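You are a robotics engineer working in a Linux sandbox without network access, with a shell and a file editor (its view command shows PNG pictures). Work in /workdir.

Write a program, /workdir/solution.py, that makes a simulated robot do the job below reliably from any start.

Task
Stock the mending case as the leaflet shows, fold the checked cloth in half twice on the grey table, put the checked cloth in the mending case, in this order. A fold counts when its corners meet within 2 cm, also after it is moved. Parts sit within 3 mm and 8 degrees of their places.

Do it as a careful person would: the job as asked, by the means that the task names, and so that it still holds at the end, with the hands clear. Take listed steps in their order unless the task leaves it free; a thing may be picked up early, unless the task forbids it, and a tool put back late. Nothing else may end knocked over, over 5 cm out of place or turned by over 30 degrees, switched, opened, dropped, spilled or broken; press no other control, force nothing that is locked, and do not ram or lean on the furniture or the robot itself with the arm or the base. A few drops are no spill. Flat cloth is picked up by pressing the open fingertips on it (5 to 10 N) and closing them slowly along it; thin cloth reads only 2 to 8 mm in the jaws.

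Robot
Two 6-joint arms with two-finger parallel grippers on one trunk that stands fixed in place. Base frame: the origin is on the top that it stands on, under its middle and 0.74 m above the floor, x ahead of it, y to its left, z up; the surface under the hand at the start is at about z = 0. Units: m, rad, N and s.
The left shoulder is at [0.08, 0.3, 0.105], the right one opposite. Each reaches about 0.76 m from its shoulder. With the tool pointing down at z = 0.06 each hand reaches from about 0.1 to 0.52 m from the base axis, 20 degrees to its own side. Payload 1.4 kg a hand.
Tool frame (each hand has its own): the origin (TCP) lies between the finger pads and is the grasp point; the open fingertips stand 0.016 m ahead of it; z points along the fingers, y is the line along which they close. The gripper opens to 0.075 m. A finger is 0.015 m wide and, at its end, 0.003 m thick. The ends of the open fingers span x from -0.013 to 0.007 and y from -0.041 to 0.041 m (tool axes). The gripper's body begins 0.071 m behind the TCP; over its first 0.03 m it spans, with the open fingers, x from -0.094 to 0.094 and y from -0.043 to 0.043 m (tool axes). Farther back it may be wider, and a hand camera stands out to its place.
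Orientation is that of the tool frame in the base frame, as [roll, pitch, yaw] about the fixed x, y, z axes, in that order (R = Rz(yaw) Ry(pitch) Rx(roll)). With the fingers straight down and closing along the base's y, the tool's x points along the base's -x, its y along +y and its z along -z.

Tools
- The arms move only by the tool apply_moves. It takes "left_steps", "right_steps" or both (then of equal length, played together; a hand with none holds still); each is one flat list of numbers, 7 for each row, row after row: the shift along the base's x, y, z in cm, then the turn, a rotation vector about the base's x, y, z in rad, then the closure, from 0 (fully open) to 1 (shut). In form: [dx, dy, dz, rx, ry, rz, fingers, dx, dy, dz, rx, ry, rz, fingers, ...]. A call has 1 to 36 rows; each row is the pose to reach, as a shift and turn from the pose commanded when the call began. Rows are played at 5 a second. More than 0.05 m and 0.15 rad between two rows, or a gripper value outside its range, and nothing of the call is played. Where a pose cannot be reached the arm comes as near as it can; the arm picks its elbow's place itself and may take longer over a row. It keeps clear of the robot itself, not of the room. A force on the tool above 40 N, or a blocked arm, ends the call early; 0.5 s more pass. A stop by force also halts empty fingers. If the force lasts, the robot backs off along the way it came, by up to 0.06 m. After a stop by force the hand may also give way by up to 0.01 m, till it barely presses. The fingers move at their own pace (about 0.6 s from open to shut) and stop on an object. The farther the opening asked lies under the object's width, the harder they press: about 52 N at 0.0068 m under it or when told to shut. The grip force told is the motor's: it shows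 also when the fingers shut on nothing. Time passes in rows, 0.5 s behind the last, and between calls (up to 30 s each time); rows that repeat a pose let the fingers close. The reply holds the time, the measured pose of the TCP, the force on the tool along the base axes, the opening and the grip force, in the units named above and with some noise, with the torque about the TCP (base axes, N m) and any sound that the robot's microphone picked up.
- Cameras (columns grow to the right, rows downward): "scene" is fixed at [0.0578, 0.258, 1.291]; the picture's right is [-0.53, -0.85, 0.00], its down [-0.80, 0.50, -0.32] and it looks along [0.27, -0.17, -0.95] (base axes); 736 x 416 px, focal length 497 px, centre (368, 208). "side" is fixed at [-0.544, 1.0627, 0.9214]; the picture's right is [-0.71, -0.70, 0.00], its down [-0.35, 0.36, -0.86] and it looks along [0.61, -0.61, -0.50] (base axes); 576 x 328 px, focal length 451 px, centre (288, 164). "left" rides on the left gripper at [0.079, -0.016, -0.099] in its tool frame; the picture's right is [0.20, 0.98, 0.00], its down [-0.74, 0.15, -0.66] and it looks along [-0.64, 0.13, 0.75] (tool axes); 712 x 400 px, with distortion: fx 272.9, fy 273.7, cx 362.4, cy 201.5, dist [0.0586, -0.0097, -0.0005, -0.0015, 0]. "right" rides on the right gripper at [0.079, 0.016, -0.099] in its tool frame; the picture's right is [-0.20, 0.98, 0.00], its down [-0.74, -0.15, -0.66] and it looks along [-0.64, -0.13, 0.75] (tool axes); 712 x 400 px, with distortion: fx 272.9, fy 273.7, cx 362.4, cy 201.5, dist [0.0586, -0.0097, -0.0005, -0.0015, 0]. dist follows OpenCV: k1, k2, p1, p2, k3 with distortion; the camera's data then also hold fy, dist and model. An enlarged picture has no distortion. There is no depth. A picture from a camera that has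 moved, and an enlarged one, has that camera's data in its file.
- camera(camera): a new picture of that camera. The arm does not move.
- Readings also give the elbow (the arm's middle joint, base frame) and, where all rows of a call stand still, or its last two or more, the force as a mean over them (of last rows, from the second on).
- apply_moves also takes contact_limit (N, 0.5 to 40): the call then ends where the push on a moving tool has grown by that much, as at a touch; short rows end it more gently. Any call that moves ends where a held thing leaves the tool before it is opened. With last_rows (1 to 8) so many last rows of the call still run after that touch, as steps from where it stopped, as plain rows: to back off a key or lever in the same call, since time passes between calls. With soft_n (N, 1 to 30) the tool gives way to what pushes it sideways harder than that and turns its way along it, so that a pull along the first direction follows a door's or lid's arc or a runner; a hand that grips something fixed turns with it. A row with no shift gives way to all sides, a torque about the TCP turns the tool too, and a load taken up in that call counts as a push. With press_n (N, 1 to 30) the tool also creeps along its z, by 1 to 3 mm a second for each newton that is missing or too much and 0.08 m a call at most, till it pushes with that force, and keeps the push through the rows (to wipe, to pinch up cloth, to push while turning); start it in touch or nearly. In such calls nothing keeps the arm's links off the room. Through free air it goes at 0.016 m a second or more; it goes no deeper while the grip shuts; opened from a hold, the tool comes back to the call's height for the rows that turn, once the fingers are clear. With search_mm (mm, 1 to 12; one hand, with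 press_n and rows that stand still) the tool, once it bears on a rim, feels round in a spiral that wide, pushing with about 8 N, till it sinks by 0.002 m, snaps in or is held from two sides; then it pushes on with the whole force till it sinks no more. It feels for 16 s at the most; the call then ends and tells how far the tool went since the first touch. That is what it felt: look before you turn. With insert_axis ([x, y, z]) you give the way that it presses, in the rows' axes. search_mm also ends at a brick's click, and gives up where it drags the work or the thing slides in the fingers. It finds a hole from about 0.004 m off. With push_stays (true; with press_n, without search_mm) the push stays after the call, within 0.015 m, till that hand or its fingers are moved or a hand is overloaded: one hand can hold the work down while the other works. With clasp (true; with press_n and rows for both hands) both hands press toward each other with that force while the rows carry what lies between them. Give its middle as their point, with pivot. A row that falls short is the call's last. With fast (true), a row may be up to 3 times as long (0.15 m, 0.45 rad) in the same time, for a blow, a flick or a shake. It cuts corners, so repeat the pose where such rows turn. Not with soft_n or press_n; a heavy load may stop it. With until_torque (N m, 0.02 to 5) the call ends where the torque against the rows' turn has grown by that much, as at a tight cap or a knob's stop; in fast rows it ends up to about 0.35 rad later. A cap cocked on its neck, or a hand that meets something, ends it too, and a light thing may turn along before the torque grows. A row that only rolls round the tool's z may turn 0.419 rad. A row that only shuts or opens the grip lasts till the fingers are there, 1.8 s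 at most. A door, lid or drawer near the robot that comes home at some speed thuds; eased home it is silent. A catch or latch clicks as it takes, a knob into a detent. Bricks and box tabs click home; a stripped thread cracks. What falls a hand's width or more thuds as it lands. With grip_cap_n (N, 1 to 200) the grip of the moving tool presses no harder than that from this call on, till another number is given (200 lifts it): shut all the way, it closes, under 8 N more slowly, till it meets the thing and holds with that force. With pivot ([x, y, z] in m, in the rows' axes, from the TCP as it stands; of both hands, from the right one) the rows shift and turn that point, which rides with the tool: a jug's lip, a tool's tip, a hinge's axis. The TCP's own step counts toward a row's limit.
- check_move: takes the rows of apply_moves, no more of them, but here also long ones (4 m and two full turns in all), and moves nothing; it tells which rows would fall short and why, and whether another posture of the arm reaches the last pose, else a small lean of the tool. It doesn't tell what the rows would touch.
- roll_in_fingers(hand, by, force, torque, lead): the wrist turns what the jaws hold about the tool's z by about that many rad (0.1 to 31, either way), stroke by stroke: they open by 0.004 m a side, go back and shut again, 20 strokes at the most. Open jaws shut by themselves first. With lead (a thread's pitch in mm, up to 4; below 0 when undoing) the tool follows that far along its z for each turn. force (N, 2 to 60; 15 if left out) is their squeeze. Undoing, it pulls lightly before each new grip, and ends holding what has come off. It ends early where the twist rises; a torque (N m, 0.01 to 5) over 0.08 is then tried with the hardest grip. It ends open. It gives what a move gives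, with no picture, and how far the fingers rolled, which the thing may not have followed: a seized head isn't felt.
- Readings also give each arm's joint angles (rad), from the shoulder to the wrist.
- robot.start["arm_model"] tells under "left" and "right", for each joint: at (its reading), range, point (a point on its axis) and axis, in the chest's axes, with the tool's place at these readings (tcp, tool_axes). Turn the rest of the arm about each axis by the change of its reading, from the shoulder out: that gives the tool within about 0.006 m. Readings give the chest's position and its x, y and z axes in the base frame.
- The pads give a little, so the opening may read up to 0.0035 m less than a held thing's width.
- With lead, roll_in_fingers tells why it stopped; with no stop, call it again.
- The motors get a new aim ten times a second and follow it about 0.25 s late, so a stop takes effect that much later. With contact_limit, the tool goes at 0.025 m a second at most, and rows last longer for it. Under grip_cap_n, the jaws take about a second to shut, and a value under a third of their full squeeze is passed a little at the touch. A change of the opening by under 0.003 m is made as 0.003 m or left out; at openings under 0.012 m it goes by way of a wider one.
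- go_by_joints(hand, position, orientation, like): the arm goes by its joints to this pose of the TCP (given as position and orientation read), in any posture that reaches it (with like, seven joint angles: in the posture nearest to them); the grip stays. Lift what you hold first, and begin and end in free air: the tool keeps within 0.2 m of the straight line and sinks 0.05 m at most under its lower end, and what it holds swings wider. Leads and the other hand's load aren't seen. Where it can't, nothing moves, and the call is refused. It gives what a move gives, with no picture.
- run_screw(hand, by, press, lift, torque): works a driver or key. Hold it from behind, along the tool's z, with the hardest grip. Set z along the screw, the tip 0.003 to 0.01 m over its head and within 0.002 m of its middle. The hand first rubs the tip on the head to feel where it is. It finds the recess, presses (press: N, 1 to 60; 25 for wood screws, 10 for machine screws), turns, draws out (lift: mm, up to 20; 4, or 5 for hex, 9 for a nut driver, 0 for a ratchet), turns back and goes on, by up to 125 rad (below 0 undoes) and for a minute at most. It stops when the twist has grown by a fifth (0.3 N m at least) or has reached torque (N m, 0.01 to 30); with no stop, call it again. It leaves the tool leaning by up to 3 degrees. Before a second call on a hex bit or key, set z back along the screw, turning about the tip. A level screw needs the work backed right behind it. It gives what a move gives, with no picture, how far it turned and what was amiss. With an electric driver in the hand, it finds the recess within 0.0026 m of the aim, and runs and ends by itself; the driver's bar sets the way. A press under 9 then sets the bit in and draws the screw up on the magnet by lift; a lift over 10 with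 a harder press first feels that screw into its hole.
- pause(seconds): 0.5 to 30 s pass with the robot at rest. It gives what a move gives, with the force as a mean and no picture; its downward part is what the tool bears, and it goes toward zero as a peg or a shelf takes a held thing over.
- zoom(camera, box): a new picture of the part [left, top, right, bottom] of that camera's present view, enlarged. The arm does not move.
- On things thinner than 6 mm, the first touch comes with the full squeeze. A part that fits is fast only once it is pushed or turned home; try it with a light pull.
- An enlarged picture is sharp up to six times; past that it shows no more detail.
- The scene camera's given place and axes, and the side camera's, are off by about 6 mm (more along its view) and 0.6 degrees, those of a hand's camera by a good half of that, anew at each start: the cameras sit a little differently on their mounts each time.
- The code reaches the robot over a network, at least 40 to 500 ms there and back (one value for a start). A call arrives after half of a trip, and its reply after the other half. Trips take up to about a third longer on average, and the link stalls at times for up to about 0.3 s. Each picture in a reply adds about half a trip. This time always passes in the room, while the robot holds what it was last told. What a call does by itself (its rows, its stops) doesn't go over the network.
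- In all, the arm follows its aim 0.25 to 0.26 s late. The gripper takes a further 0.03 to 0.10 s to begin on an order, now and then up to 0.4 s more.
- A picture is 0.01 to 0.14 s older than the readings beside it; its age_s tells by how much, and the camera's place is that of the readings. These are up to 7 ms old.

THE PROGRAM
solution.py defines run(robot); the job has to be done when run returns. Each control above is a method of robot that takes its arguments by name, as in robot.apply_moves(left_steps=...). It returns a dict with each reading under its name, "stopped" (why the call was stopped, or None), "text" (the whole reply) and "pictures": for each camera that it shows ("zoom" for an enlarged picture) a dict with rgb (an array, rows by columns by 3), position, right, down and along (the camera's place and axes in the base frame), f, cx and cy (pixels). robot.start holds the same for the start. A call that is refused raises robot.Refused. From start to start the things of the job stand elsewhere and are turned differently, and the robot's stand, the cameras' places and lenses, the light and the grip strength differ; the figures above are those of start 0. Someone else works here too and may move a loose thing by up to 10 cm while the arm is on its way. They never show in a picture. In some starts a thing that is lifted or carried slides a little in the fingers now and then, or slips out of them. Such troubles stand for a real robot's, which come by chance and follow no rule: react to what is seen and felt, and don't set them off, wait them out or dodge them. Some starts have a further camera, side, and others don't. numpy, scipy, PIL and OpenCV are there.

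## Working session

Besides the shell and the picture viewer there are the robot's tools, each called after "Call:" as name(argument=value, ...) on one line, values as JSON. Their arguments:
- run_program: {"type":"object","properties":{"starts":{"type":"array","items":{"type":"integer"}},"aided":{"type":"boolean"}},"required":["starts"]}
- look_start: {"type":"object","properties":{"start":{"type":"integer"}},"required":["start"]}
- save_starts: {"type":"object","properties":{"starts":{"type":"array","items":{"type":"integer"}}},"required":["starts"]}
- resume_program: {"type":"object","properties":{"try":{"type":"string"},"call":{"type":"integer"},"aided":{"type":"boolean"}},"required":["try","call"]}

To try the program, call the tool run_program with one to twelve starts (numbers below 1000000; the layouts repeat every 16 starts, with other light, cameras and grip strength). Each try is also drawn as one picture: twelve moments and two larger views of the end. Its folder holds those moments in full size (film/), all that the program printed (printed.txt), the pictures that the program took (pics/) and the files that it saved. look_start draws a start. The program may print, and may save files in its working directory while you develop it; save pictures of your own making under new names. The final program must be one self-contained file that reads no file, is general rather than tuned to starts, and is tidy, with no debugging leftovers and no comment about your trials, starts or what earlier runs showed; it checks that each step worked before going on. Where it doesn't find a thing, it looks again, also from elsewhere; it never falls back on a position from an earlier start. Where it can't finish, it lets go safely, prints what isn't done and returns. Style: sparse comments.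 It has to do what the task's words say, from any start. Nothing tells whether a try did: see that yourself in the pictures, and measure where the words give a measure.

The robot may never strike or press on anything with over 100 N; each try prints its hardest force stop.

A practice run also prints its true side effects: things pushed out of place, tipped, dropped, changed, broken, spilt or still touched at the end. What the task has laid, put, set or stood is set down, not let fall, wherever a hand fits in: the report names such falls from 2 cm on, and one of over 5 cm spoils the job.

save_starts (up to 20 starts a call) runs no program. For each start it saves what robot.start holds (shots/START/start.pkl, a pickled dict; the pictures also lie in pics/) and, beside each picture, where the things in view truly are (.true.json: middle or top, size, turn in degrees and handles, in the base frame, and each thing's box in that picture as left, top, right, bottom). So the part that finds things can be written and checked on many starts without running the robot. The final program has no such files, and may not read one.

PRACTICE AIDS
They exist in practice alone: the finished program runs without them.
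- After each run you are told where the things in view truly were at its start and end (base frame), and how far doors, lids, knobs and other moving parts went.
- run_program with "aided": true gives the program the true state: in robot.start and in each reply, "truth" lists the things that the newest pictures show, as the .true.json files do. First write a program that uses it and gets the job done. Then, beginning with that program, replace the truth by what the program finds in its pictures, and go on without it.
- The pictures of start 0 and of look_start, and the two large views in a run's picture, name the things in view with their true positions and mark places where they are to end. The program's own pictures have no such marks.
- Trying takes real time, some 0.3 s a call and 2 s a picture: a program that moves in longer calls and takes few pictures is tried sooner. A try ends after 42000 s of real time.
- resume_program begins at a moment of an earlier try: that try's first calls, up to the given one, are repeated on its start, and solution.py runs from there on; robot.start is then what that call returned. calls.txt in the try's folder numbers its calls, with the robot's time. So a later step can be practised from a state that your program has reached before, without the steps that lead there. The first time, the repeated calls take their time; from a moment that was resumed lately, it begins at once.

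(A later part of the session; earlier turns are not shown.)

View /workdir/v/a.png

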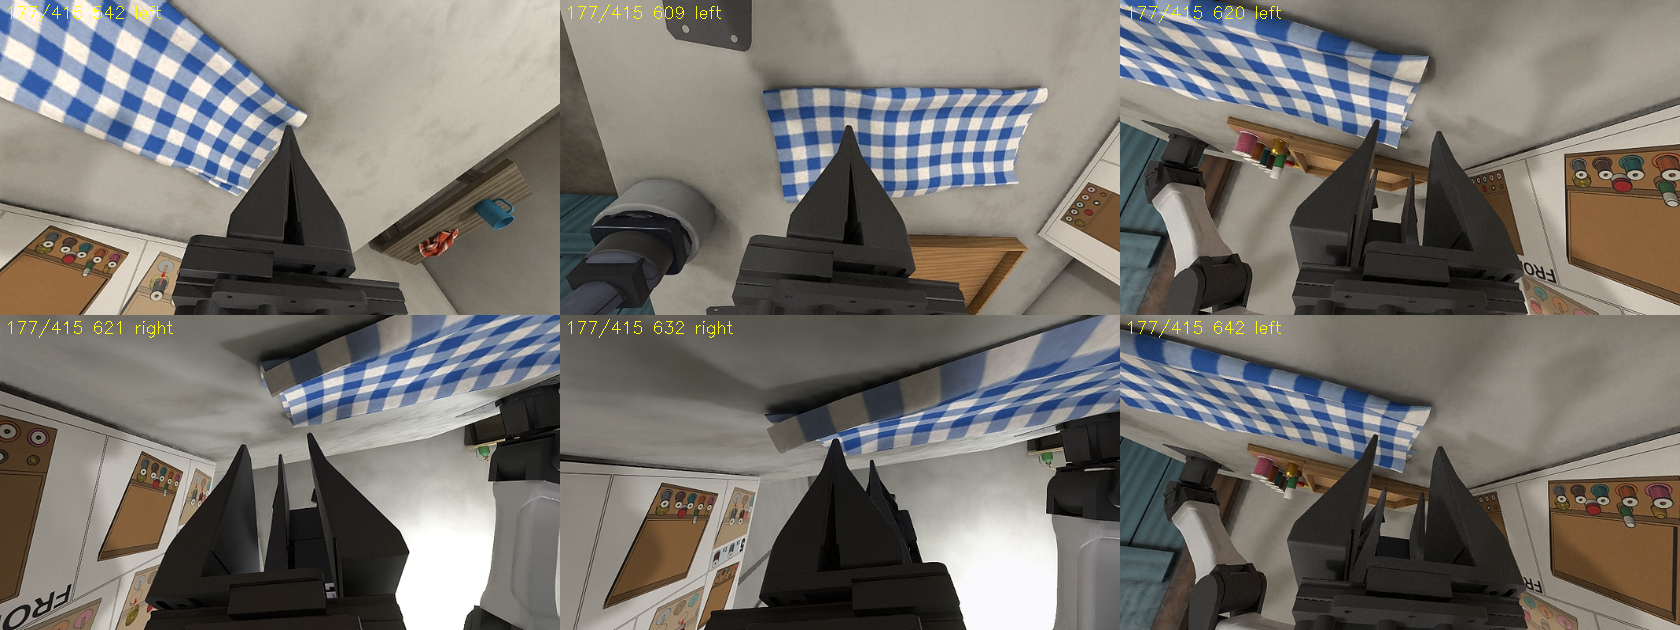

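```bash
cd /workdir && ./lg 177_start415 "now (pressed|shut)|corner|width|splays" | sed -n '7,14p;31,36p' | cut -c1-170; grep -n "def allows" -A14 src/5_robot.py; for d in runs/17[4-7]_* runs/163_*; do awk -v d=${d#runs/} '/STATE fold1/{p=1} /STATE ready2/{if(p)print d,a,"=>",s,"=>",c;exit} / cloth sheet/{c=$0;sub(/^[^|]*\|/,"",c);sub(/\|.*/,"",c);gsub(/ z[0-9,]+/,"",c); if(!p)a=c} p&&/ slide /{s=s" "(/left right/?"LR":/left/?"L":"R")}' $d/log.txt; done | grep -v "=>  LR =>"
```

```text
507 878s corner r aim_at_other_end 1:-33,2,1
511 883s corner l aim_at_other_end 0:-15,-4,1
512 883s corner r aim_at_other_end 1:-30,3,1
609 1062s splays 0.6 0.79
620 1082s corner l see_corners
621 1082s corner r see_corners 0:-9,33,1 3:-8,-5,11
621 1082s NOTE width 131.8
625 1093s now pressed 457,134,1 134,55,1 139,30,4 458,96,10 | 418,236,2 457,129,4
752 1328s splays 0.6 0.67
763 1348s corner l see_corners
764 1348s corner r see_corners 0:-6,29,1 3:-9,-12,9
764 1348s NOTE width 129.2
768 1359s now pressed 452,127,1 123,87,1 125,62,3 449,87,10 | 427,237,2 448,127,1
772 1366s now shut 437,126,0 123,87,1 125,62,3 449,85,6 | 430,237,1 430,127,3
362:    def allows(self, ways):
363-        """Whether the robot's own check passes the hands' lists of poses."""
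364-        steps = {}
365-        for arm, tools in ways.items():
366-            tools = np.array(tools)[np.unique(np.linspace(0, len(tools) - 1, 30).astype(int))]
367-            steps.update(arm.steps(arm.aim_for(tools), np.full(len(tools), arm.opening)))
368-        text = self.call('check_move', **steps)['text']
369-        dev('check', text[:200], level=2 if 'fall short' in text else 3)  #D
370-        return 'fall short' not in text
371-
372-    def play(self, plans, **options):
373-        """Play poses and openings, given for each arm that moves."""
374-        ways = {arm: np.array([arm.goal, *tools]) for arm, (tools, _) in plans.items()}
375-        splits = 1 + np.max([strides(way, .045, .14) for way in ways.values()], 0).astype(int)
376-        rows, count = {}, splits.sum()
174_start15  03:-5,-12 12:-8,-4  =>  L LR L =>  03:-13,3 12:-5,7 
174_start420  03:6,-14 12:3,-5  =>  LR LR =>  03:-13,-5 12:-6,-4 
175_start326  03:-1,-13 12:-10,-5  =>  L L =>  03:-13,0 12:-7,10 
175_start408  03:-2,-13 12:-2,-5  =>  R L =>  03:-12,0 12:-6,2 
175_start409  03:6,-6 12:-7,1  =>  LR LR =>  03:-6,-6 12:0,7 
175_start430  03:-11,-10 12:-5,-4  =>  L L =>  03:-12,8 12:-5,6 
175_start462  03:-2,-15 12:-11,-6  =>  L L L =>  03:-15,-1 12:-7,11 
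175_start486  03:0,-14 12:-8,-6  =>  L L =>  03:-14,-1 12:-6,8 
176_start407  03:1,-14 12:-5,-7  =>  R LR =>  03:-2,15 12:2,7 
176_start408  03:-5,-11 12:1,-4  =>  R L L =>  03:-11,5 12:-4,-1 
176_start415  03:-3,-13 12:-8,-6  =>  L L =>  03:-13,-1 12:-7,7 
176_start430  03:-3,-15 12:-12,-7  =>  L LR L =>  03:-15,0 12:-9,11 
176_start437  03:-6,-12 12:-10,-5  =>  L L =>  03:-12,5 12:-6,7 
176_start453  03:-4,-12 12:-7,-4  =>  L LR L =>  03:-13,1 12:-5,7 
176_start490  03:2,-15 12:-3,-7  =>  L L =>  03:-15,-3 12:-7,3 
176_start494  03:-12,-11 12:-9,-5  =>  L L =>  03:-13,8 12:-6,9 
177_start415  03:8,-7 12:27,-2  =>  L L =>  03:1,-38 12:5,-25 
177_start501  03:-3,-11 12:-10,-5  =>  L LR L =>  03:-12,1 12:-6,9 
177_start502  03:6,-19 12:-11,-9  =>  L L =>  03:-18,-6 12:-11,11 
177_start503  03:0,-13 12:1,-4  =>  =>  03:-13,-2 12:-5,-1 
177_start504  03:-4,-12 12:-7,-4  =>  L R L =>  03:-13,3 12:-6,5 
177_start506  03:-3,-12 12:0,-5  =>  R L L =>  03:-13,1 12:-6,0 
177_start508  03:-3,-13 12:-7,-4  =>  L LR =>  03:-13,-1 12:-5,6 
163_start309  03:-2,-14 12:-11,-6  =>  L L =>  03:-14,0 12:-8,9 
163_start310  03:-5,-11 12:-7,-3  =>  L L =>  03:-13,4 12:-4,6 
163_start312  03:-1,-13 12:-9,-8  =>  L L =>  03:-14,-1 12:-9,9 
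```

```bash
cd /workdir && for r in 177 176; do ./lg ${r}_start415 | awk '/STATE ready1/,/STATE fold1/' | grep -v " move " | cut -c1-150 | grep -E "now (pressed|shut|trailing|aimed|down|open|flat)|held|corner" | cut -d' ' -f3- | tail -$((r==177?22:12)); echo; done; python3 vv.py 177/415:506,507,508,511,512,536
```

```text
corner l pinch 3:0,-3,1
corner r pinch 2:-1,4,1
now pressed 131,338,2 149,5,1 481,20,1 459,353,1 | 446,332,-1 466,32,0
now shut 151,341,2 168,8,1 469,21,1 450,348,6 | 449,332,-1 469,32,-0
now trailing 422,374,1 408,41,1 273,38,162 273,364,163 | 273,350,163 273,51,158
corner l aim_at_other_end 0:-14,-4,1
corner r aim_at_other_end 1:-33,2,1
held l3:16,-0,12 r2:11,1,10 gaps 2.7 2.5
now aimed 422,374,1 408,41,1 364,39,70 360,367,61 | 360,351,60 366,51,66
corner l aim_at_other_end 0:-15,-4,1
corner r aim_at_other_end 1:-30,3,1
held l0:29,18,45 l3:16,0,11 r1:22,-13,55 r2:11,1,9 gaps 2.7 2.5
now aimed 422,374,1 408,41,1 393,39,48 404,368,36 | 403,351,34 395,51,44
now down 422,374,2 406,42,1 403,39,16 420,368,11 | 418,352,8 404,51,12
now open 423,374,2 407,42,1 427,40,6 429,366,9 | 437,352,35 422,48,46
now flat 423,373,1 407,43,1 436,42,2 425,366,5 | 427,353,4 411,45,4

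now trailing 442,370,1 428,38,1 272,37,160 274,365,164 | 274,350,163 272,51,158
corner l aim_at_other_end 0:0,-1,1
corner r aim_at_other_end 1:-0,1,1
held l3:16,-0,12 r2:12,0,10 gaps 2.7 2.5
now aimed 438,370,1 431,36,1 363,38,68 359,367,61 | 360,350,60 364,50,64
corner l aim_at_other_end 0:-0,-2,1
corner r aim_at_other_end 1:-0,3,1
held l0:31,33,43 l3:17,0,11 r2:12,0,10 gaps 2.7 2.5
now aimed 439,370,1 431,37,1 383,35,46 406,364,35 | 404,347,33 385,48,43
now down 448,370,1 427,37,2 397,35,10 423,363,9 | 421,347,7 398,47,8
now open 448,370,1 427,37,1 408,33,5 438,359,5 | 439,347,34 415,43,45
now flat 447,370,1 427,37,1 419,31,3 441,358,3 | 430,348,3 407,43,9
```

View /workdir/v/a.png

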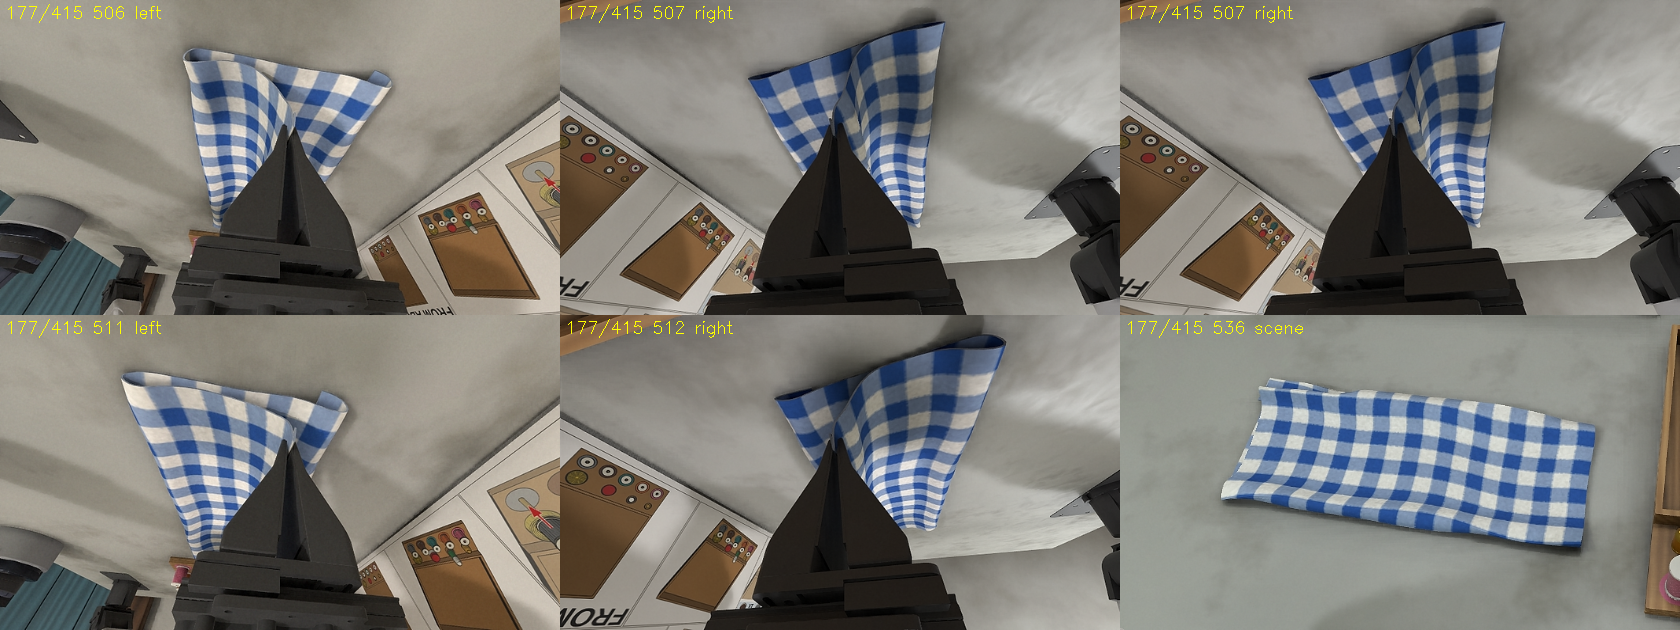

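```bash
cd /workdir && n=0; for d in runs/1[0-7][0-9]_*; do [ -f $d/log.txt ] && grep -q aim_at_other_end $d/log.txt && n=$((n+1)); done; echo $n runs; grep -E "corner [lr] aim_at_other_end" runs/1[0-7][0-9]_*/log.txt | awk '{split($6,a,"[:,]"); if(a[2]<-8||a[2]>8) print $1,$4,$6}' | sed 's/runs.//;s/.log.txt:[0-9]*//' | awk '{a[$1]=a[$1]" "$2" "$3} END{for(k in a)print k,a[k]}' | sort | tail -20; grep -h "now hanging" runs/17[5-7]_*/log.txt | awk '{split($5,a,",");split($6,b,",");split($10,c,",");split($11,d,","); printf "%d,%d/%d,%d ",a[1]-c[1],a[3],b[1]-d[1],b[3]}'
```

```text
363 runs
150_start0  l 0:-16,-5,1 r 1:-16,0,1 l 0:-15,-6,1 r 1:-14,1,1
177_start415  l 0:-14,-4,1 r 1:-33,2,1 l 0:-15,-4,1 r 1:-30,3,1
-16,32/0,24 -2,28/14,28 4,34/16,28 7,30/4,28 5,31/-5,25 -6,29/12,26 -8,30/-4,27 -4,30/11,24 3,29/-1,25 4,32/-1,24 -4,34/5,25 0,29/9,25 -3,30/7,24 -11,31/-3,22 -1,34/-1,25 -1,33/7,26 -11,30/3,24 5,32/5,26 -2,32/19,24 -3,30/-4,25 0,32/-1,25 -11,32/0,27 -5,30/4,27 -9,32/-4,26 -5,27/-2,27 -1,26/16,25 -5,29/7,24 0,31/7,24 -5,30/8,26 -4,34/2,29 2,33/6,27 1,28/-4,26 -8,31/0,25 -2,33/12,26 
```

```bash
cd /workdir && cat bx.py; cat > t108.py <<'EOF'
import f18,sys,re,os,numpy as np
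S={}
for r in sorted(os.listdir('runs')):
    if not re.match(r'1(5[3-9]|6[0-9]|7[01])_',r) or not os.path.exists(f'runs/{r}/log.txt'): continue
    t=open(f'runs/{r}/log.txt').read()
    if 'STATE fold2' not in t: continue
    a=f18.last(t[:t.index('STATE fold2')])
    g=re.findall(r'GAP (\S+) (\S+)',t[t.rindex('STATE ready2'):t.index('STATE fold2')])
    F=re.findall(r'move r.*gap 0.0\d* (\S+)',t); 
    if a is not None: S.setdefault(r.split('start')[1],[max(map(float,F))]).append('%d(%s)'%(f18.M(a),g[0][0]))
for k,v in S.items():
    if len(v)>3: print(k,*v)
EOF
python3 t108.py
```

```text
"""bx.py main.py... : build with start ids and saved calibrations"""
import sys,glob,pickle,subprocess,base64,zlib
ids={}
for f in glob.glob('shots/*/start.pkl'):
    p=pickle.load(open(f,'rb'))['pictures']['scene']; ids[round(p['f']+1000*p['position'][0]+777*p['position'][2],2)]=int(f.split('/')[1])
rigs={int(f.split('/')[1][:-4]):base64.b64encode(zlib.compress(open(f,'rb').read())) for f in glob.glob('rigs/*.pkl')}
open('x/_ids.py','w').write(f'''import base64,zlib
IDS={ids!r}
RIGS={rigs!r}
def start_id(robot):
    p=robot.start['pictures']['scene']; return IDS.get(round(p['f']+1000*p['position'][0]+777*p['position'][2],2))
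def ready(robot):
    n=start_id(robot)
    if n in RIGS:
        rig=load_state(zlib.decompress(base64.b64decode(RIGS[n]))); rig.robot=robot; rig.reading=robot.start
        for a in rig.arms: a.take_reading(); a.aim=a.read_pose; a.opening=OPEN; a.retake_aim()
    else:
        rig=Rig(robot); learn_room(rig); save_state(rig,rig,'rig')
    return n,rig
''')
subprocess.run(['python3','build.py','x/_ids.py']+sys.argv[1:])
0 40.7 11(2.9) 18(2.9) 13(2.9) 13(2.9) 21(3.4) 11(3.6) 19(3.4) 15(3.4)
109 40.8 23(3.0) 13(2.7) 15(2.2) 13(3.0) 22(3.0)
125 40.5 11(4.4) 14(2.2) 21(3.0) 15(3.0) 16(2.2) 14(3.0)
13 52.3 11(2.8) 24(2.6) 14(2.4) 25(2.8) 15(2.8) 31(2.6) 13(2.8) 14(4.2) 13(2.8) 14(2.4)
2 40.4 76(2.5) 18(3.6) 15(2.2) 17(2.8) 12(2.8) 20(2.8) 15(2.8) 16(2.8) 14(2.8) 22(2.5)
29 40.4 13(2.9) 13(2.9) 18(2.9) 12(2.7) 12(2.1) 16(2.9) 11(2.9)
45 40.6 13(2.4) 13(2.6) 13(2.9) 13(2.9) 17(2.9) 22(2.9) 15(2.7) 20(2.9)
6 43.4 14(2.5) 16(2.0) 20(2.7) 10(2.5) 15(4.0) 47(3.7) 10(2.2) 12(3.0) 25(2.7)
61 52.6 35(3.0) 21(3.6) 14(3.0) 16(3.0) 18(3.0) 12(3.9) 12(2.4) 13(3.0)
77 40.5 18(1.9) 16(4.2) 18(2.2) 15(2.9) 12(2.6) 23(2.9) 19(3.8)
9 40.0 13(3.2) 11(2.9) 14(2.7) 16(2.4) 12(2.7) 12(2.7) 17(2.7) 14(2.4)
93 40.4 11(2.7) 21(2.7) 14(2.5) 13(2.7) 13(2.9) 15(2.3)
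141 40.8 12(2.9) 24(2.7) 13(2.9)
173 40.4 14(2.5) 36(2.9) 14(2.9) 16(2.9) 12(2.9)
157 40.6 20(2.9) 12(2.9) 19(2.2) 15(2.9) 12(2.6)
189 40.6 18(3.0) 26(2.7) 12(2.7) 24(2.7) 17(3.0)
```

```bash
cd /workdir
cat > e.py <<'EOF'
from ed import *
f='7_cloth.py'
sub(f,"self.go(*[(.042, .022)] * 2)","self.go(*[self.CHECK] * 2)")
sub(f,"    TILT, LANDING = .35, -.021\n","""    TILT, LANDING = .35, -.021
    CHECK, LIFT = (.03, .035), (.03, .08)
    HIGH = (-.14, .17, .3), (-.18, .17, .5)
    DOWN = (-.14, .11, .4), (-.085, .05, TILT)
""")
sub(f,"self.go((.05, .08))","self.go(self.LIFT)")
between(f,"        self.go((-.14, .17, .3), (-.18, .17, .5))","        dev_now(self.rig, 'low')","""        self.go(*self.HIGH)
        dev_now(self.rig, 'high'); dev_look(self.arms)  #D
        self.go(*self.DOWN)
        dev_look(self.arms)  #D
""")
sub(f,"PINCH_FORCE, self.PUSH","self.FORCE, self.PUSH")
sub(f,"PINCH_FORCE * share","self.FORCE * share")
sub(f,"PINCH_FORCE, PEAK_FORCE, PIN_FORCE = 9, 18, 3.5","PEAK_FORCE, PIN_FORCE = 18, 3.5")
sub(f,"LEAD, PUSH = 0, 0","FORCE, LEAD, PUSH = 9, 0, 0")
sub(f,"LEAD, PUSH = .005, 2","FORCE, LEAD, PUSH = 9, .005, 2")
sub(f,"        dev_now(self.rig, 'hanging'); self.rig.look()  #D\n","        self.rig.call('pause', seconds=4)\n        dev_now(self.rig, 'hanging')  #D\n")
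sub(f,"self.go((.035, .31, 1), (.075, .28, .8), (.2, .16, .3))","self.go((.02, .322, 1.05), (.075, .29, .8), (.2, .16, .3))")
EOF
python3 e.py; grep -n "def make" -A12 src/7_cloth.py | tail -14; ls rigs; grep -n "def call" -A16 src/5_robot.py
cat > x/var.py <<'EOF'
A=dict(look=1); B=dict(look=1,FORCE=14,HIGH=((-.17,.12,.1),(-.17,.17,.2)),DOWN=((-.14,.11,.15),(-.085,.05,.35)))
VAR={n:(A,B)[i%2] for i,n in enumerate([0,6,2,9,13,29,45,61,77,93,109,189])}
EOF
python3 bx.py x/var.py x/c20.py; python3 -u mock.py 6 | grep -v TIGHT | tail -8 | cut -c1-200
```

```text
--
348:    def make(self, beside):
349-        self.take_up()
350-        self.go(self.LIFT)
351-        self.square_up(beside + [.28, .16, 0])
352-        self.splays = dict(zip(self.arms, (.68, .44)))
353-        dev_now(self.rig, 'lift'); dev_look(self.arms)  #D
354-        self.go(*self.HIGH)
355-        dev_now(self.rig, 'high'); dev_look(self.arms)  #D
356-        self.go(*self.DOWN)
357-        dev_look(self.arms)  #D
358-        dev_now(self.rig, 'low')  #D
359-        self.track_lying_end(.05)
360-        self.insets = dict(zip(self.arms, np.add(self.INSETS, [-.003, .003])))
0.pkl
109.pkl
125.pkl
13.pkl
141.pkl
157.pkl
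173.pkl
189.pkl
2.pkl
29.pkl
45.pkl
6.pkl
61.pkl
77.pkl
9.pkl
93.pkl
349:    def call(self, control, **arguments):
350-        try:
351-            reply = getattr(self.robot, control)(**arguments)
352-        except self.robot.Refused as refusal:
353-            dev('REFUSED', control, str(refusal))  #D
354-            raise Trouble(f'the robot refused {control}: {refusal}') from None
355-        if 'right_position' in reply:
356-            self.reading = reply
357-            for arm in self.arms:
358-                arm.take_reading()
359-        note_call(self, control, arguments, reply)  #D
360-        return reply
361-
362-    def allows(self, ways):
363-        """Whether the robot's own check passes the hands' lists of poses."""
364-        steps = {}
365-        for arm, tools in ways.items():
2700 lines
== 6
16 27s  slide [0.3   0.168 0.   ] -0.2 left right [0.33 0.34 0.29 0.29] [0.33 0.1  0.25 0.06] expect sheet [307. 173.] 0.02 [340. 340.] 0.93
69 151s  slide [0.285 0.133 0.   ] -1.5708 left right [0.35 0.3  0.4  0.1 ] [0.35 0.06 0.16 0.1 ] expect sheet [288. 134.] -1.50 [166. 333.] 1.00
119 275s  END [ 0.252 -0.14   0.   ]
```

```bash
cd /workdir && sed -i 's/look=1/look=1,stow=1/g' x/var.py && python3 bx.py x/var.py x/c20.py
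```

```text
2700 lines
```

Call:
run_program(starts=[0,6,2,9,13,29,45,61,77,93,109,189], aided=true)

```text
start 0: the program ran to its end; ended at 543 s after 288 calls; force stops 0; side effects: none; picture: runs/178_start0/film.png
truly, at the start (base frame, m): cotton spool middle [0.608, -0.289, 0.017], turned -85.0 degrees; cotton spool middle [0.57, -0.341, 0.017], turned -99.0 degrees; cotton spool middle [0.171, -0.197, 0.017], turned 55.0 degrees; cotton spool middle [0.337, -0.315, 0.017], turned 88.0 degrees; cotton spool middle [0.617, -0.213, 0.017], turned -111.0 degrees; pin pot middle [0.293, -0.381, 0.013], turned 149.0 degrees; thimble middle [0.333, -0.47, 0.011], turned -112.0 degrees; needle tube middle [0.398, -0.299, 0.031], turned 33.0 degrees; tape measure middle [0.475, -0.467, 0.008], turned -158.0 degrees; checked cloth middle [0.386, 0.232, 0.001], its own corners [[0.227, 0.417, 0.002], [0.205, 0.084, 0.001], [0.536, 0.055, 0.001], [0.559, 0.388, 0.001]], 100% lying open; grey table top [0.348, 0.08, 0.0], turned -90.0 degrees; mending case top [0.441, -0.142, 0.005], turned -90.0 degrees; mending case middle [0.398, -0.142, 0.017], turned -90.0 degrees; mending kit leaflet middle [0.647, 0.203, 0.143], turned -90.0 degrees
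truly, at the end (base frame, m): cotton spool middle [0.608, -0.289, 0.017], turned -85.0 degrees; cotton spool middle [0.57, -0.341, 0.017], turned -99.0 degrees; cotton spool middle [0.171, -0.197, 0.017], turned 55.0 degrees; cotton spool middle [0.337, -0.315, 0.017], turned 88.0 degrees; cotton spool middle [0.617, -0.213, 0.017], turned -111.0 degrees; pin pot middle [0.293, -0.381, 0.013], turned 149.0 degrees; thimble middle [0.333, -0.47, 0.011], turned -112.0 degrees; needle tube middle [0.398, -0.299, 0.031], turned 33.0 degrees; tape measure middle [0.475, -0.467, 0.008], turned -158.0 degrees; checked cloth middle [0.457, -0.162, 0.011], its own corners [[0.368, -0.109, 0.016], [0.373, -0.088, 0.007], [0.38, -0.087, 0.008], [0.376, -0.084, 0.016]], 25% lying open; grey table top [0.348, 0.08, 0.0], turned -90.0 degrees; mending case top [0.441, -0.142, 0.005], turned -90.0 degrees; mending case middle [0.398, -0.142, 0.017], turned -90.0 degrees; mending kit leaflet middle [0.647, 0.203, 0.143], turned -90.0 degrees

start 6: the program ran to its end; ended at 479 s after 351 calls; force stops 0; side effects: none; picture: runs/178_start6/film.png
truly, at the start (base frame, m): cotton spool middle [0.381, -0.362, 0.017], turned -148.0 degrees; cotton spool middle [0.199, -0.219, 0.017], turned 176.0 degrees; cotton spool middle [0.358, -0.48, 0.017], turned -150.0 degrees; cotton spool middle [0.137, -0.377, 0.017], turned 28.0 degrees; cotton spool middle [0.444, -0.449, 0.017], turned 179.0 degrees; pin pot middle [0.237, -0.303, 0.013], turned 19.0 degrees; thimble middle [0.129, -0.243, 0.011], turned -41.0 degrees; needle tube middle [0.496, -0.3, 0.031], turned -67.0 degrees; tape measure middle [0.555, -0.318, 0.008], turned -37.0 degrees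; checked cloth middle [0.4, 0.235, 0.001], its own corners [[0.222, 0.401, 0.002], [0.237, 0.067, 0.001], [0.569, 0.076, 0.001], [0.554, 0.409, 0.001]], 100% lying open; grey table top [0.348, 0.08, 0.0], turned -90.0 degrees; mending case top [0.441, -0.142, 0.005], turned -90.0 degrees; mending case middle [0.398, -0.142, 0.017], turned -90.0 degrees; mending kit leaflet middle [0.666, 0.253, 0.143], turned -89.0 degrees
truly, at the end (base frame, m): cotton spool middle [0.381, -0.362, 0.017], turned -148.0 degrees; cotton spool middle [0.199, -0.219, 0.017], turned 176.0 degrees; cotton spool middle [0.358, -0.48, 0.017], turned -150.0 degrees; cotton spool middle [0.137, -0.377, 0.017], turned 28.0 degrees; pin pot middle [0.237, -0.303, 0.013], turned 19.0 degrees; thimble middle [0.129, -0.243, 0.011], turned -41.0 degrees; needle tube middle [0.496, -0.3, 0.031], turned -67.0 degrees; tape measure middle [0.555, -0.318, 0.008], turned -37.0 degrees; checked cloth middle [0.458, -0.155, 0.012], its own corners [[0.397, -0.069, 0.015], [0.379, -0.081, 0.007], [0.388, -0.076, 0.007], [0.388, -0.073, 0.019]], 24% lying open; grey table top [0.348, 0.08, 0.0], turned -90.0 degrees; mending case top [0.441, -0.142, 0.005], turned -90.0 degrees; mending case middle [0.398, -0.142, 0.017], turned -90.0 degrees

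start 2: the program ran to its end; ended at 393 s after 277 calls; force stops 0; side effects: none; picture: runs/178_start2/film.png
truly, at the start (base frame, m): cotton spool middle [0.306, -0.59, 0.017], turned 42.0 degrees; cotton spool middle [0.118, -0.582, 0.017], turned -128.0 degrees; cotton spool middle [0.396, -0.587, 0.017], turned -150.0 degrees; cotton spool middle [-0.015, -0.398, 0.017], turned 23.0 degrees; cotton spool middle [0.114, -0.524, 0.017], turned 66.0 degrees; pin pot middle [0.403, -0.642, 0.013], turned 72.0 degrees; thimble middle [0.24, -0.616, 0.011], turned 137.0 degrees; needle tube middle [0.537, -0.478, 0.031], turned -17.0 degrees; tape measure middle [0.127, -0.659, 0.008], turned 171.0 degrees; checked cloth middle [0.277, -0.04, 0.001], its own corners [[0.059, 0.07, 0.002], [0.166, -0.246, 0.001], [0.483, -0.146, 0.001], [0.377, 0.17, 0.001]], 100% lying open; grey table top [0.298, -0.17, 0.0], turned -90.0 degrees; mending case top [0.391, -0.392, 0.005], turned -90.0 degrees; mending case middle [0.348, -0.392, 0.017], turned -90.0 degrees; mending kit leaflet middle [0.613, -0.023, 0.143], turned -88.0 degrees
truly, at the end (base frame, m): cotton spool middle [0.306, -0.59, 0.017], turned 42.0 degrees; cotton spool middle [0.118, -0.582, 0.017], turned -128.0 degrees; cotton spool middle [0.396, -0.587, 0.017], turned -150.0 degrees; cotton spool middle [-0.015, -0.398, 0.017], turned 23.0 degrees; cotton spool middle [0.114, -0.524, 0.017], turned 66.0 degrees; pin pot middle [0.403, -0.642, 0.013], turned 72.0 degrees; thimble middle [0.24, -0.616, 0.011], turned 137.0 degrees; needle tube middle [0.537, -0.478, 0.031], turned -17.0 degrees; tape measure middle [0.127, -0.659, 0.008], turned 171.0 degrees; checked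 cloth middle [0.405, -0.409, 0.01], its own corners [[0.322, -0.343, 0.019], [0.324, -0.333, 0.006], [0.325, -0.322, 0.007], [0.32, -0.336, 0.018]], 29% lying open; grey table top [0.298, -0.17, 0.0], turned -90.0 degrees; mending case top [0.391, -0.392, 0.005], turned -90.0 degrees; mending case middle [0.348, -0.392, 0.017], turned -90.0 degrees; mending kit leaflet middle [0.613, -0.023, 0.143], turned -88.0 degrees

start 9: the program ran to its end; ended at 437 s after 263 calls; force stops 0; side effects: none; picture: runs/178_start9/film.png
truly, at the start (base frame, m): cotton spool middle [0.367, -0.557, 0.017], turned -92.0 degrees; cotton spool middle [0.422, -0.606, 0.017], turned 103.0 degrees; cotton spool middle [0.454, -0.67, 0.017], turned 170.0 degrees; cotton spool middle [0.14, -0.508, 0.017], turned 2.0 degrees; cotton spool middle [0.188, -0.489, 0.017], turned 12.0 degrees; pin pot middle [0.661, -0.443, 0.013], turned 84.0 degrees; thimble middle [0.395, -0.515, 0.011], turned 91.0 degrees; needle tube middle [0.45, -0.559, 0.031], turned -173.0 degrees; tape measure middle [0.298, -0.525, 0.008], turned -175.0 degrees; checked cloth middle [0.336, 0.042, 0.001], its own corners [[0.105, 0.118, 0.002], [0.256, -0.179, 0.001], [0.555, -0.034, 0.001], [0.404, 0.264, 0.001]], 100% lying open; grey table top [0.348, -0.12, 0.0], turned -90.0 degrees; mending case top [0.441, -0.342, 0.005], turned -90.0 degrees; mending kit leaflet middle [0.66, 0.069, 0.143], turned -92.0 degrees; mending case middle [0.398, -0.342, 0.017], turned -90.0 degrees
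truly, at the end (base frame, m): cotton spool middle [0.367, -0.557, 0.017], turned -92.0 degrees; cotton spool middle [0.422, -0.606, 0.017], turned 103.0 degrees; cotton spool middle [0.454, -0.67, 0.017], turned 170.0 degrees; cotton spool middle [0.14, -0.508, 0.017], turned 2.0 degrees; cotton spool middle [0.188, -0.489, 0.017], turned 12.0 degrees; pin pot middle [0.661, -0.443, 0.013], turned 84.0 degrees; thimble middle [0.395, -0.515, 0.011], turned 91.0 degrees; needle tube middle [0.45, -0.559, 0.031], turned -173.0 degrees; tape measure middle [0.298, -0.525, 0.008], turned -175.0 degrees; checked cloth middle [0.457, -0.362, 0.01], its own corners [[0.383, -0.284, 0.018], [0.378, -0.287, 0.006], [0.378, -0.279, 0.007], [0.38, -0.278, 0.017]], 28% lying open; grey table top [0.348, -0.12, 0.0], turned -90.0 degrees; mending case top [0.441, -0.342, 0.005], turned -90.0 degrees; mending case middle [0.398, -0.342, 0.017], turned -90.0 degrees

start 13: the program ran to its end; ended at 428 s after 281 calls; force stops 0; side effects: none; picture: runs/178_start13/film.png
truly, at the start (base frame, m): cotton spool middle [0.056, -0.473, 0.017], turned -27.0 degrees; cotton spool middle [0.288, -0.62, 0.017], turned 107.0 degrees; cotton spool middle [0.468, -0.498, 0.017], turned 150.0 degrees; cotton spool middle [0.14, -0.47, 0.017], turned 128.0 degrees; cotton spool middle [0.198, -0.545, 0.017], turned -156.0 degrees; pin pot middle [0.396, -0.567, 0.013], turned 113.0 degrees; thimble middle [0.585, -0.343, 0.011], turned 150.0 degrees; needle tube middle [0.487, -0.581, 0.031], turned -117.0 degrees; tape measure middle [0.256, -0.475, 0.008], turned 70.0 degrees; checked cloth middle [0.334, 0.066, 0.001], its own corners [[0.168, 0.244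, 0.002], [0.159, -0.089, 0.001], [0.491, -0.105, 0.001], [0.5, 0.229, 0.001]], 100% lying open; grey table top [0.298, -0.07, 0.0], turned -90.0 degrees; mending case top [0.391, -0.292, 0.005], turned -90.0 degrees; mending kit leaflet middle [0.613, 0.055, 0.143], turned -87.0 degrees
truly, at the end (base frame, m): cotton spool middle [0.056, -0.473, 0.017], turned -27.0 degrees; cotton spool middle [0.288, -0.62, 0.017], turned 107.0 degrees; cotton spool middle [0.468, -0.498, 0.017], turned 150.0 degrees; cotton spool middle [0.14, -0.47, 0.017], turned 128.0 degrees; cotton spool middle [0.198, -0.545, 0.017], turned -156.0 degrees; pin pot middle [0.396, -0.567, 0.013], turned 113.0 degrees; thimble middle [0.585, -0.343, 0.011], turned 150.0 degrees; needle tube middle [0.487, -0.581, 0.031], turned -117.0 degrees; tape measure middle [0.256, -0.475, 0.008], turned 70.0 degrees; checked cloth middle [0.392, -0.29, 0.012], its own corners [[0.316, -0.221, 0.016], [0.322, -0.201, 0.007], [0.326, -0.205, 0.008], [0.326, -0.204, 0.014]], 25% lying open; grey table top [0.298, -0.07, 0.0], turned -90.0 degrees; mending case top [0.391, -0.292, 0.005], turned -90.0 degrees; mending kit leaflet middle [0.613, 0.055, 0.143], turned -87.0 degrees

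start 29: the program ran to its end; ended at 416 s after 280 calls; force stops 0; side effects: none; picture: runs/178_start29/film.png
truly, at the start (base frame, m): cotton spool middle [0.056, -0.473, 0.017], turned -27.0 degrees; cotton spool middle [0.288, -0.62, 0.017], turned 107.0 degrees; cotton spool middle [0.468, -0.498, 0.017], turned 150.0 degrees; cotton spool middle [0.14, -0.47, 0.017], turned 128.0 degrees; cotton spool middle [0.198, -0.545, 0.017], turned -156.0 degrees; pin pot middle [0.396, -0.567, 0.013], turned 113.0 degrees; thimble middle [0.585, -0.343, 0.011], turned 150.0 degrees; needle tube middle [0.487, -0.581, 0.031], turned -117.0 degrees; tape measure middle [0.256, -0.475, 0.008], turned 70.0 degrees; checked cloth middle [0.334, 0.066, 0.001], its own corners [[0.168, 0.244, 0.002], [0.159, -0.089, 0.001], [0.491, -0.105, 0.001], [0.5, 0.229, 0.001]], 100% lying open; grey table top [0.298, -0.07, 0.0], turned -90.0 degrees; mending case top [0.391, -0.292, 0.005], turned -90.0 degrees; mending kit leaflet middle [0.613, 0.055, 0.143], turned -87.0 degrees
truly, at the end (base frame, m): cotton spool middle [0.056, -0.473, 0.017], turned -27.0 degrees; cotton spool middle [0.288, -0.62, 0.017], turned 107.0 degrees; cotton spool middle [0.468, -0.498, 0.017], turned 150.0 degrees; cotton spool middle [0.14, -0.47, 0.017], turned 128.0 degrees; cotton spool middle [0.198, -0.545, 0.017], turned -156.0 degrees; pin pot middle [0.396, -0.567, 0.013], turned 113.0 degrees; thimble middle [0.585, -0.343, 0.011], turned 150.0 degrees; needle tube middle [0.487, -0.581, 0.031], turned -117.0 degrees; tape measure middle [0.256, -0.475, 0.008], turned 70.0 degrees; checked cloth middle [0.41, -0.309, 0.01], its own corners [[0.344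, -0.224, 0.02], [0.341, -0.225, 0.006], [0.343, -0.217, 0.007], [0.346, -0.217, 0.018]], 27% lying open; grey table top [0.298, -0.07, 0.0], turned -90.0 degrees; mending case top [0.391, -0.292, 0.005], turned -90.0 degrees

start 45: the program ran to its end; ended at 390 s after 269 calls; force stops 0; side effects: none; picture: runs/178_start45/film.png
truly, at the start (base frame, m): cotton spool middle [0.056, -0.473, 0.017], turned -27.0 degrees; cotton spool middle [0.288, -0.62, 0.017], turned 107.0 degrees; cotton spool middle [0.468, -0.498, 0.017], turned 150.0 degrees; cotton spool middle [0.14, -0.47, 0.017], turned 128.0 degrees; cotton spool middle [0.198, -0.545, 0.017], turned -156.0 degrees; pin pot middle [0.396, -0.567, 0.013], turned 113.0 degrees; thimble middle [0.585, -0.343, 0.011], turned 150.0 degrees; needle tube middle [0.487, -0.581, 0.031], turned -117.0 degrees; tape measure middle [0.256, -0.475, 0.008], turned 70.0 degrees; checked cloth middle [0.334, 0.066, 0.001], its own corners [[0.168, 0.244, 0.002], [0.159, -0.089, 0.001], [0.491, -0.105, 0.001], [0.5, 0.229, 0.001]], 100% lying open; grey table top [0.298, -0.07, 0.0], turned -90.0 degrees; mending case top [0.391, -0.292, 0.005], turned -90.0 degrees; mending kit leaflet middle [0.613, 0.055, 0.143], turned -87.0 degrees
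truly, at the end (base frame, m): cotton spool middle [0.056, -0.473, 0.017], turned -27.0 degrees; cotton spool middle [0.288, -0.62, 0.017], turned 107.0 degrees; cotton spool middle [0.468, -0.498, 0.017], turned 150.0 degrees; cotton spool middle [0.14, -0.47, 0.017], turned 128.0 degrees; cotton spool middle [0.198, -0.545, 0.017], turned -156.0 degrees; pin pot middle [0.396, -0.567, 0.013], turned 113.0 degrees; thimble middle [0.585, -0.343, 0.011], turned 150.0 degrees; needle tube middle [0.487, -0.581, 0.031], turned -117.0 degrees; tape measure middle [0.256, -0.475, 0.008], turned 70.0 degrees; checked cloth middle [0.406, -0.305, 0.01], its own corners [[0.331, -0.227, 0.018], [0.329, -0.224, 0.006], [0.33, -0.219, 0.007], [0.331, -0.221, 0.017]], 27% lying open; grey table top [0.298, -0.07, 0.0], turned -90.0 degrees; mending case top [0.391, -0.292, 0.005], turned -90.0 degrees; mending kit leaflet middle [0.613, 0.055, 0.143], turned -87.0 degrees

start 61: the program ran to its end; ended at 392 s after 266 calls; force stops 0; side effects: none; picture: runs/178_start61/film.png
truly, at the start (base frame, m): cotton spool middle [0.056, -0.473, 0.017], turned -27.0 degrees; cotton spool middle [0.288, -0.62, 0.017], turned 107.0 degrees; cotton spool middle [0.468, -0.498, 0.017], turned 150.0 degrees; cotton spool middle [0.14, -0.47, 0.017], turned 128.0 degrees; cotton spool middle [0.198, -0.545, 0.017], turned -156.0 degrees; pin pot middle [0.396, -0.567, 0.013], turned 113.0 degrees; thimble middle [0.585, -0.343, 0.011], turned 150.0 degrees; needle tube middle [0.487, -0.581, 0.031], turned -117.0 degrees; tape measure middle [0.256, -0.475, 0.008], turned 70.0 degrees; checked cloth middle [0.334, 0.066, 0.001], its own corners [[0.168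, 0.244, 0.002], [0.159, -0.089, 0.001], [0.491, -0.105, 0.001], [0.5, 0.229, 0.001]], 100% lying open; grey table top [0.298, -0.07, 0.0], turned -90.0 degrees; mending case top [0.391, -0.292, 0.005], turned -90.0 degrees; mending kit leaflet middle [0.613, 0.055, 0.143], turned -87.0 degrees
truly, at the end (base frame, m): cotton spool middle [0.056, -0.473, 0.017], turned -27.0 degrees; cotton spool middle [0.288, -0.62, 0.017], turned 107.0 degrees; cotton spool middle [0.468, -0.498, 0.017], turned 150.0 degrees; cotton spool middle [0.14, -0.47, 0.017], turned 128.0 degrees; cotton spool middle [0.198, -0.545, 0.017], turned -156.0 degrees; pin pot middle [0.396, -0.567, 0.013], turned 113.0 degrees; thimble middle [0.585, -0.343, 0.011], turned 150.0 degrees; needle tube middle [0.487, -0.581, 0.031], turned -117.0 degrees; tape measure middle [0.256, -0.475, 0.008], turned 70.0 degrees; checked cloth middle [0.412, -0.292, 0.011], its own corners [[0.35, -0.203, 0.015], [0.34, -0.206, 0.007], [0.345, -0.207, 0.008], [0.346, -0.203, 0.013]], 26% lying open; grey table top [0.298, -0.07, 0.0], turned -90.0 degrees; mending case top [0.391, -0.292, 0.005], turned -90.0 degrees; mending kit leaflet middle [0.613, 0.055, 0.143], turned -87.0 degrees; mending case middle [0.348, -0.292, 0.017], turned -90.0 degrees

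start 77: the program ran to its end; ended at 382 s after 276 calls; force stops 0; side effects: none; picture: runs/178_start77/film.png
truly, at the start (base frame, m): cotton spool middle [0.056, -0.473, 0.017], turned -27.0 degrees; cotton spool middle [0.288, -0.62, 0.017], turned 107.0 degrees; cotton spool middle [0.468, -0.498, 0.017], turned 150.0 degrees; cotton spool middle [0.14, -0.47, 0.017], turned 128.0 degrees; cotton spool middle [0.198, -0.545, 0.017], turned -156.0 degrees; pin pot middle [0.396, -0.567, 0.013], turned 113.0 degrees; thimble middle [0.585, -0.343, 0.011], turned 150.0 degrees; needle tube middle [0.487, -0.581, 0.031], turned -117.0 degrees; tape measure middle [0.256, -0.475, 0.008], turned 70.0 degrees; checked cloth middle [0.334, 0.066, 0.001], its own corners [[0.168, 0.244, 0.002], [0.159, -0.089, 0.001], [0.491, -0.105, 0.001], [0.5, 0.229, 0.001]], 100% lying open; grey table top [0.298, -0.07, 0.0], turned -90.0 degrees; mending case top [0.391, -0.292, 0.005], turned -90.0 degrees; mending kit leaflet middle [0.613, 0.055, 0.143], turned -87.0 degrees
truly, at the end (base frame, m): cotton spool middle [0.056, -0.473, 0.017], turned -27.0 degrees; cotton spool middle [0.288, -0.62, 0.017], turned 107.0 degrees; cotton spool middle [0.468, -0.498, 0.017], turned 150.0 degrees; cotton spool middle [0.14, -0.47, 0.017], turned 128.0 degrees; cotton spool middle [0.198, -0.545, 0.017], turned -156.0 degrees; pin pot middle [0.396, -0.567, 0.013], turned 113.0 degrees; thimble middle [0.585, -0.343, 0.011], turned 150.0 degrees; needle tube middle [0.487, -0.581, 0.031], turned -117.0 degrees; tape measure middle [0.256, -0.475, 0.008], turned 70.0 degrees; checked cloth middle [0.396, -0.29, 0.01], its own corners [[0.31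, -0.209, 0.014], [0.32, -0.218, 0.006], [0.325, -0.212, 0.007], [0.318, -0.207, 0.008]], 27% lying open; grey table top [0.298, -0.07, 0.0], turned -90.0 degrees; mending case top [0.391, -0.292, 0.005], turned -90.0 degrees; mending kit leaflet middle [0.613, 0.055, 0.143], turned -87.0 degrees; mending case middle [0.348, -0.292, 0.017], turned -90.0 degrees

start 93: the program ran to its end; ended at 424 s after 294 calls; force stops 0; side effects: none; picture: runs/178_start93/film.png
truly, at the start (base frame, m): cotton spool middle [0.056, -0.473, 0.017], turned -27.0 degrees; cotton spool middle [0.288, -0.62, 0.017], turned 107.0 degrees; cotton spool middle [0.468, -0.498, 0.017], turned 150.0 degrees; cotton spool middle [0.14, -0.47, 0.017], turned 128.0 degrees; cotton spool middle [0.198, -0.545, 0.017], turned -156.0 degrees; pin pot middle [0.396, -0.567, 0.013], turned 113.0 degrees; thimble middle [0.585, -0.343, 0.011], turned 150.0 degrees; needle tube middle [0.487, -0.581, 0.031], turned -117.0 degrees; tape measure middle [0.256, -0.475, 0.008], turned 70.0 degrees; checked cloth middle [0.334, 0.066, 0.001], its own corners [[0.168, 0.244, 0.002], [0.159, -0.089, 0.001], [0.491, -0.105, 0.001], [0.5, 0.229, 0.001]], 100% lying open; grey table top [0.298, -0.07, 0.0], turned -90.0 degrees; mending case top [0.391, -0.292, 0.005], turned -90.0 degrees; mending kit leaflet middle [0.613, 0.055, 0.143], turned -87.0 degrees
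truly, at the end (base frame, m): cotton spool middle [0.056, -0.473, 0.017], turned -27.0 degrees; cotton spool middle [0.288, -0.62, 0.017], turned 107.0 degrees; cotton spool middle [0.468, -0.498, 0.017], turned 150.0 degrees; cotton spool middle [0.14, -0.47, 0.017], turned 128.0 degrees; cotton spool middle [0.198, -0.545, 0.017], turned -156.0 degrees; pin pot middle [0.396, -0.567, 0.013], turned 113.0 degrees; thimble middle [0.585, -0.343, 0.011], turned 150.0 degrees; needle tube middle [0.487, -0.581, 0.031], turned -117.0 degrees; tape measure middle [0.256, -0.475, 0.008], turned 70.0 degrees; checked cloth middle [0.397, -0.291, 0.009], its own corners [[0.317, -0.22, 0.018], [0.316, -0.218, 0.006], [0.317, -0.21, 0.007], [0.317, -0.209, 0.017]], 28% lying open; grey table top [0.298, -0.07, 0.0], turned -90.0 degrees; mending case top [0.391, -0.292, 0.005], turned -90.0 degrees

start 109: the program ran to its end; ended at 365 s after 266 calls; force stops 0; side effects: none; picture: runs/178_start109/film.png
truly, at the start (base frame, m): cotton spool middle [0.056, -0.473, 0.017], turned -27.0 degrees; cotton spool middle [0.288, -0.62, 0.017], turned 107.0 degrees; cotton spool middle [0.468, -0.498, 0.017], turned 150.0 degrees; cotton spool middle [0.14, -0.47, 0.017], turned 128.0 degrees; cotton spool middle [0.198, -0.545, 0.017], turned -156.0 degrees; pin pot middle [0.396, -0.567, 0.013], turned 113.0 degrees; thimble middle [0.585, -0.343, 0.011], turned 150.0 degrees; needle tube middle [0.487, -0.581, 0.031], turned -117.0 degrees; tape measure middle [0.256, -0.475, 0.008], turned 70.0 degrees; checked cloth middle [0.334, 0.066, 0.001], its own corners [[0.168, 0.244, 0.002], [0.159, -0.089, 0.001], [0.491, -0.105, 0.001],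 [0.5, 0.229, 0.001]], 100% lying open; grey table top [0.298, -0.07, 0.0], turned -90.0 degrees; mending case top [0.391, -0.292, 0.005], turned -90.0 degrees; mending kit leaflet middle [0.613, 0.055, 0.143], turned -87.0 degrees
truly, at the end (base frame, m): cotton spool middle [0.056, -0.473, 0.017], turned -27.0 degrees; cotton spool middle [0.288, -0.62, 0.017], turned 107.0 degrees; cotton spool middle [0.468, -0.498, 0.017], turned 150.0 degrees; cotton spool middle [0.14, -0.47, 0.017], turned 128.0 degrees; cotton spool middle [0.198, -0.545, 0.017], turned -156.0 degrees; pin pot middle [0.396, -0.567, 0.013], turned 113.0 degrees; thimble middle [0.585, -0.343, 0.011], turned 150.0 degrees; needle tube middle [0.487, -0.581, 0.031], turned -117.0 degrees; tape measure middle [0.256, -0.475, 0.008], turned 70.0 degrees; checked cloth middle [0.413, -0.307, 0.009], its own corners [[0.344, -0.229, 0.018], [0.336, -0.225, 0.006], [0.338, -0.218, 0.007], [0.342, -0.221, 0.02]], 28% lying open; grey table top [0.298, -0.07, 0.0], turned -90.0 degrees; mending case top [0.391, -0.292, 0.005], turned -90.0 degrees

start 189: the program ran to its end; ended at 418 s after 278 calls; force stops 0; side effects: none; picture: runs/178_start189/film.png
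truly, at the start (base frame, m): cotton spool middle [0.056, -0.473, 0.017], turned -27.0 degrees; cotton spool middle [0.288, -0.62, 0.017], turned 107.0 degrees; cotton spool middle [0.468, -0.498, 0.017], turned 150.0 degrees; cotton spool middle [0.14, -0.47, 0.017], turned 128.0 degrees; cotton spool middle [0.198, -0.545, 0.017], turned -156.0 degrees; pin pot middle [0.396, -0.567, 0.013], turned 113.0 degrees; thimble middle [0.585, -0.343, 0.011], turned 150.0 degrees; needle tube middle [0.487, -0.581, 0.031], turned -117.0 degrees; tape measure middle [0.256, -0.475, 0.008], turned 70.0 degrees; checked cloth middle [0.334, 0.066, 0.001], its own corners [[0.168, 0.244, 0.002], [0.159, -0.089, 0.001], [0.491, -0.105, 0.001], [0.5, 0.229, 0.001]], 100% lying open; grey table top [0.298, -0.07, 0.0], turned -90.0 degrees; mending case top [0.391, -0.292, 0.005], turned -90.0 degrees; mending kit leaflet middle [0.613, 0.055, 0.143], turned -87.0 degrees; mending case middle [0.348, -0.292, 0.017], turned -90.0 degrees
truly, at the end (base frame, m): cotton spool middle [0.056, -0.473, 0.017], turned -27.0 degrees; cotton spool middle [0.288, -0.62, 0.017], turned 107.0 degrees; cotton spool middle [0.468, -0.498, 0.017], turned 150.0 degrees; cotton spool middle [0.14, -0.47, 0.017], turned 128.0 degrees; cotton spool middle [0.198, -0.545, 0.017], turned -156.0 degrees; pin pot middle [0.396, -0.567, 0.013], turned 113.0 degrees; thimble middle [0.585, -0.343, 0.011], turned 150.0 degrees; needle tube middle [0.487, -0.581, 0.031], turned -117.0 degrees; tape measure middle [0.256, -0.475, 0.008], turned 70.0 degrees; checked cloth middle [0.4, -0.294, 0.01], its own corners [[0.327, -0.211, 0.017], [0.325, -0.214, 0.006], [0.326, -0.209, 0.008], [0.327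, -0.207, 0.016]], 27% lying open; grey table top [0.298, -0.07, 0.0], turned -90.0 degrees; mending case top [0.391, -0.292, 0.005], turned -90.0 degrees
```

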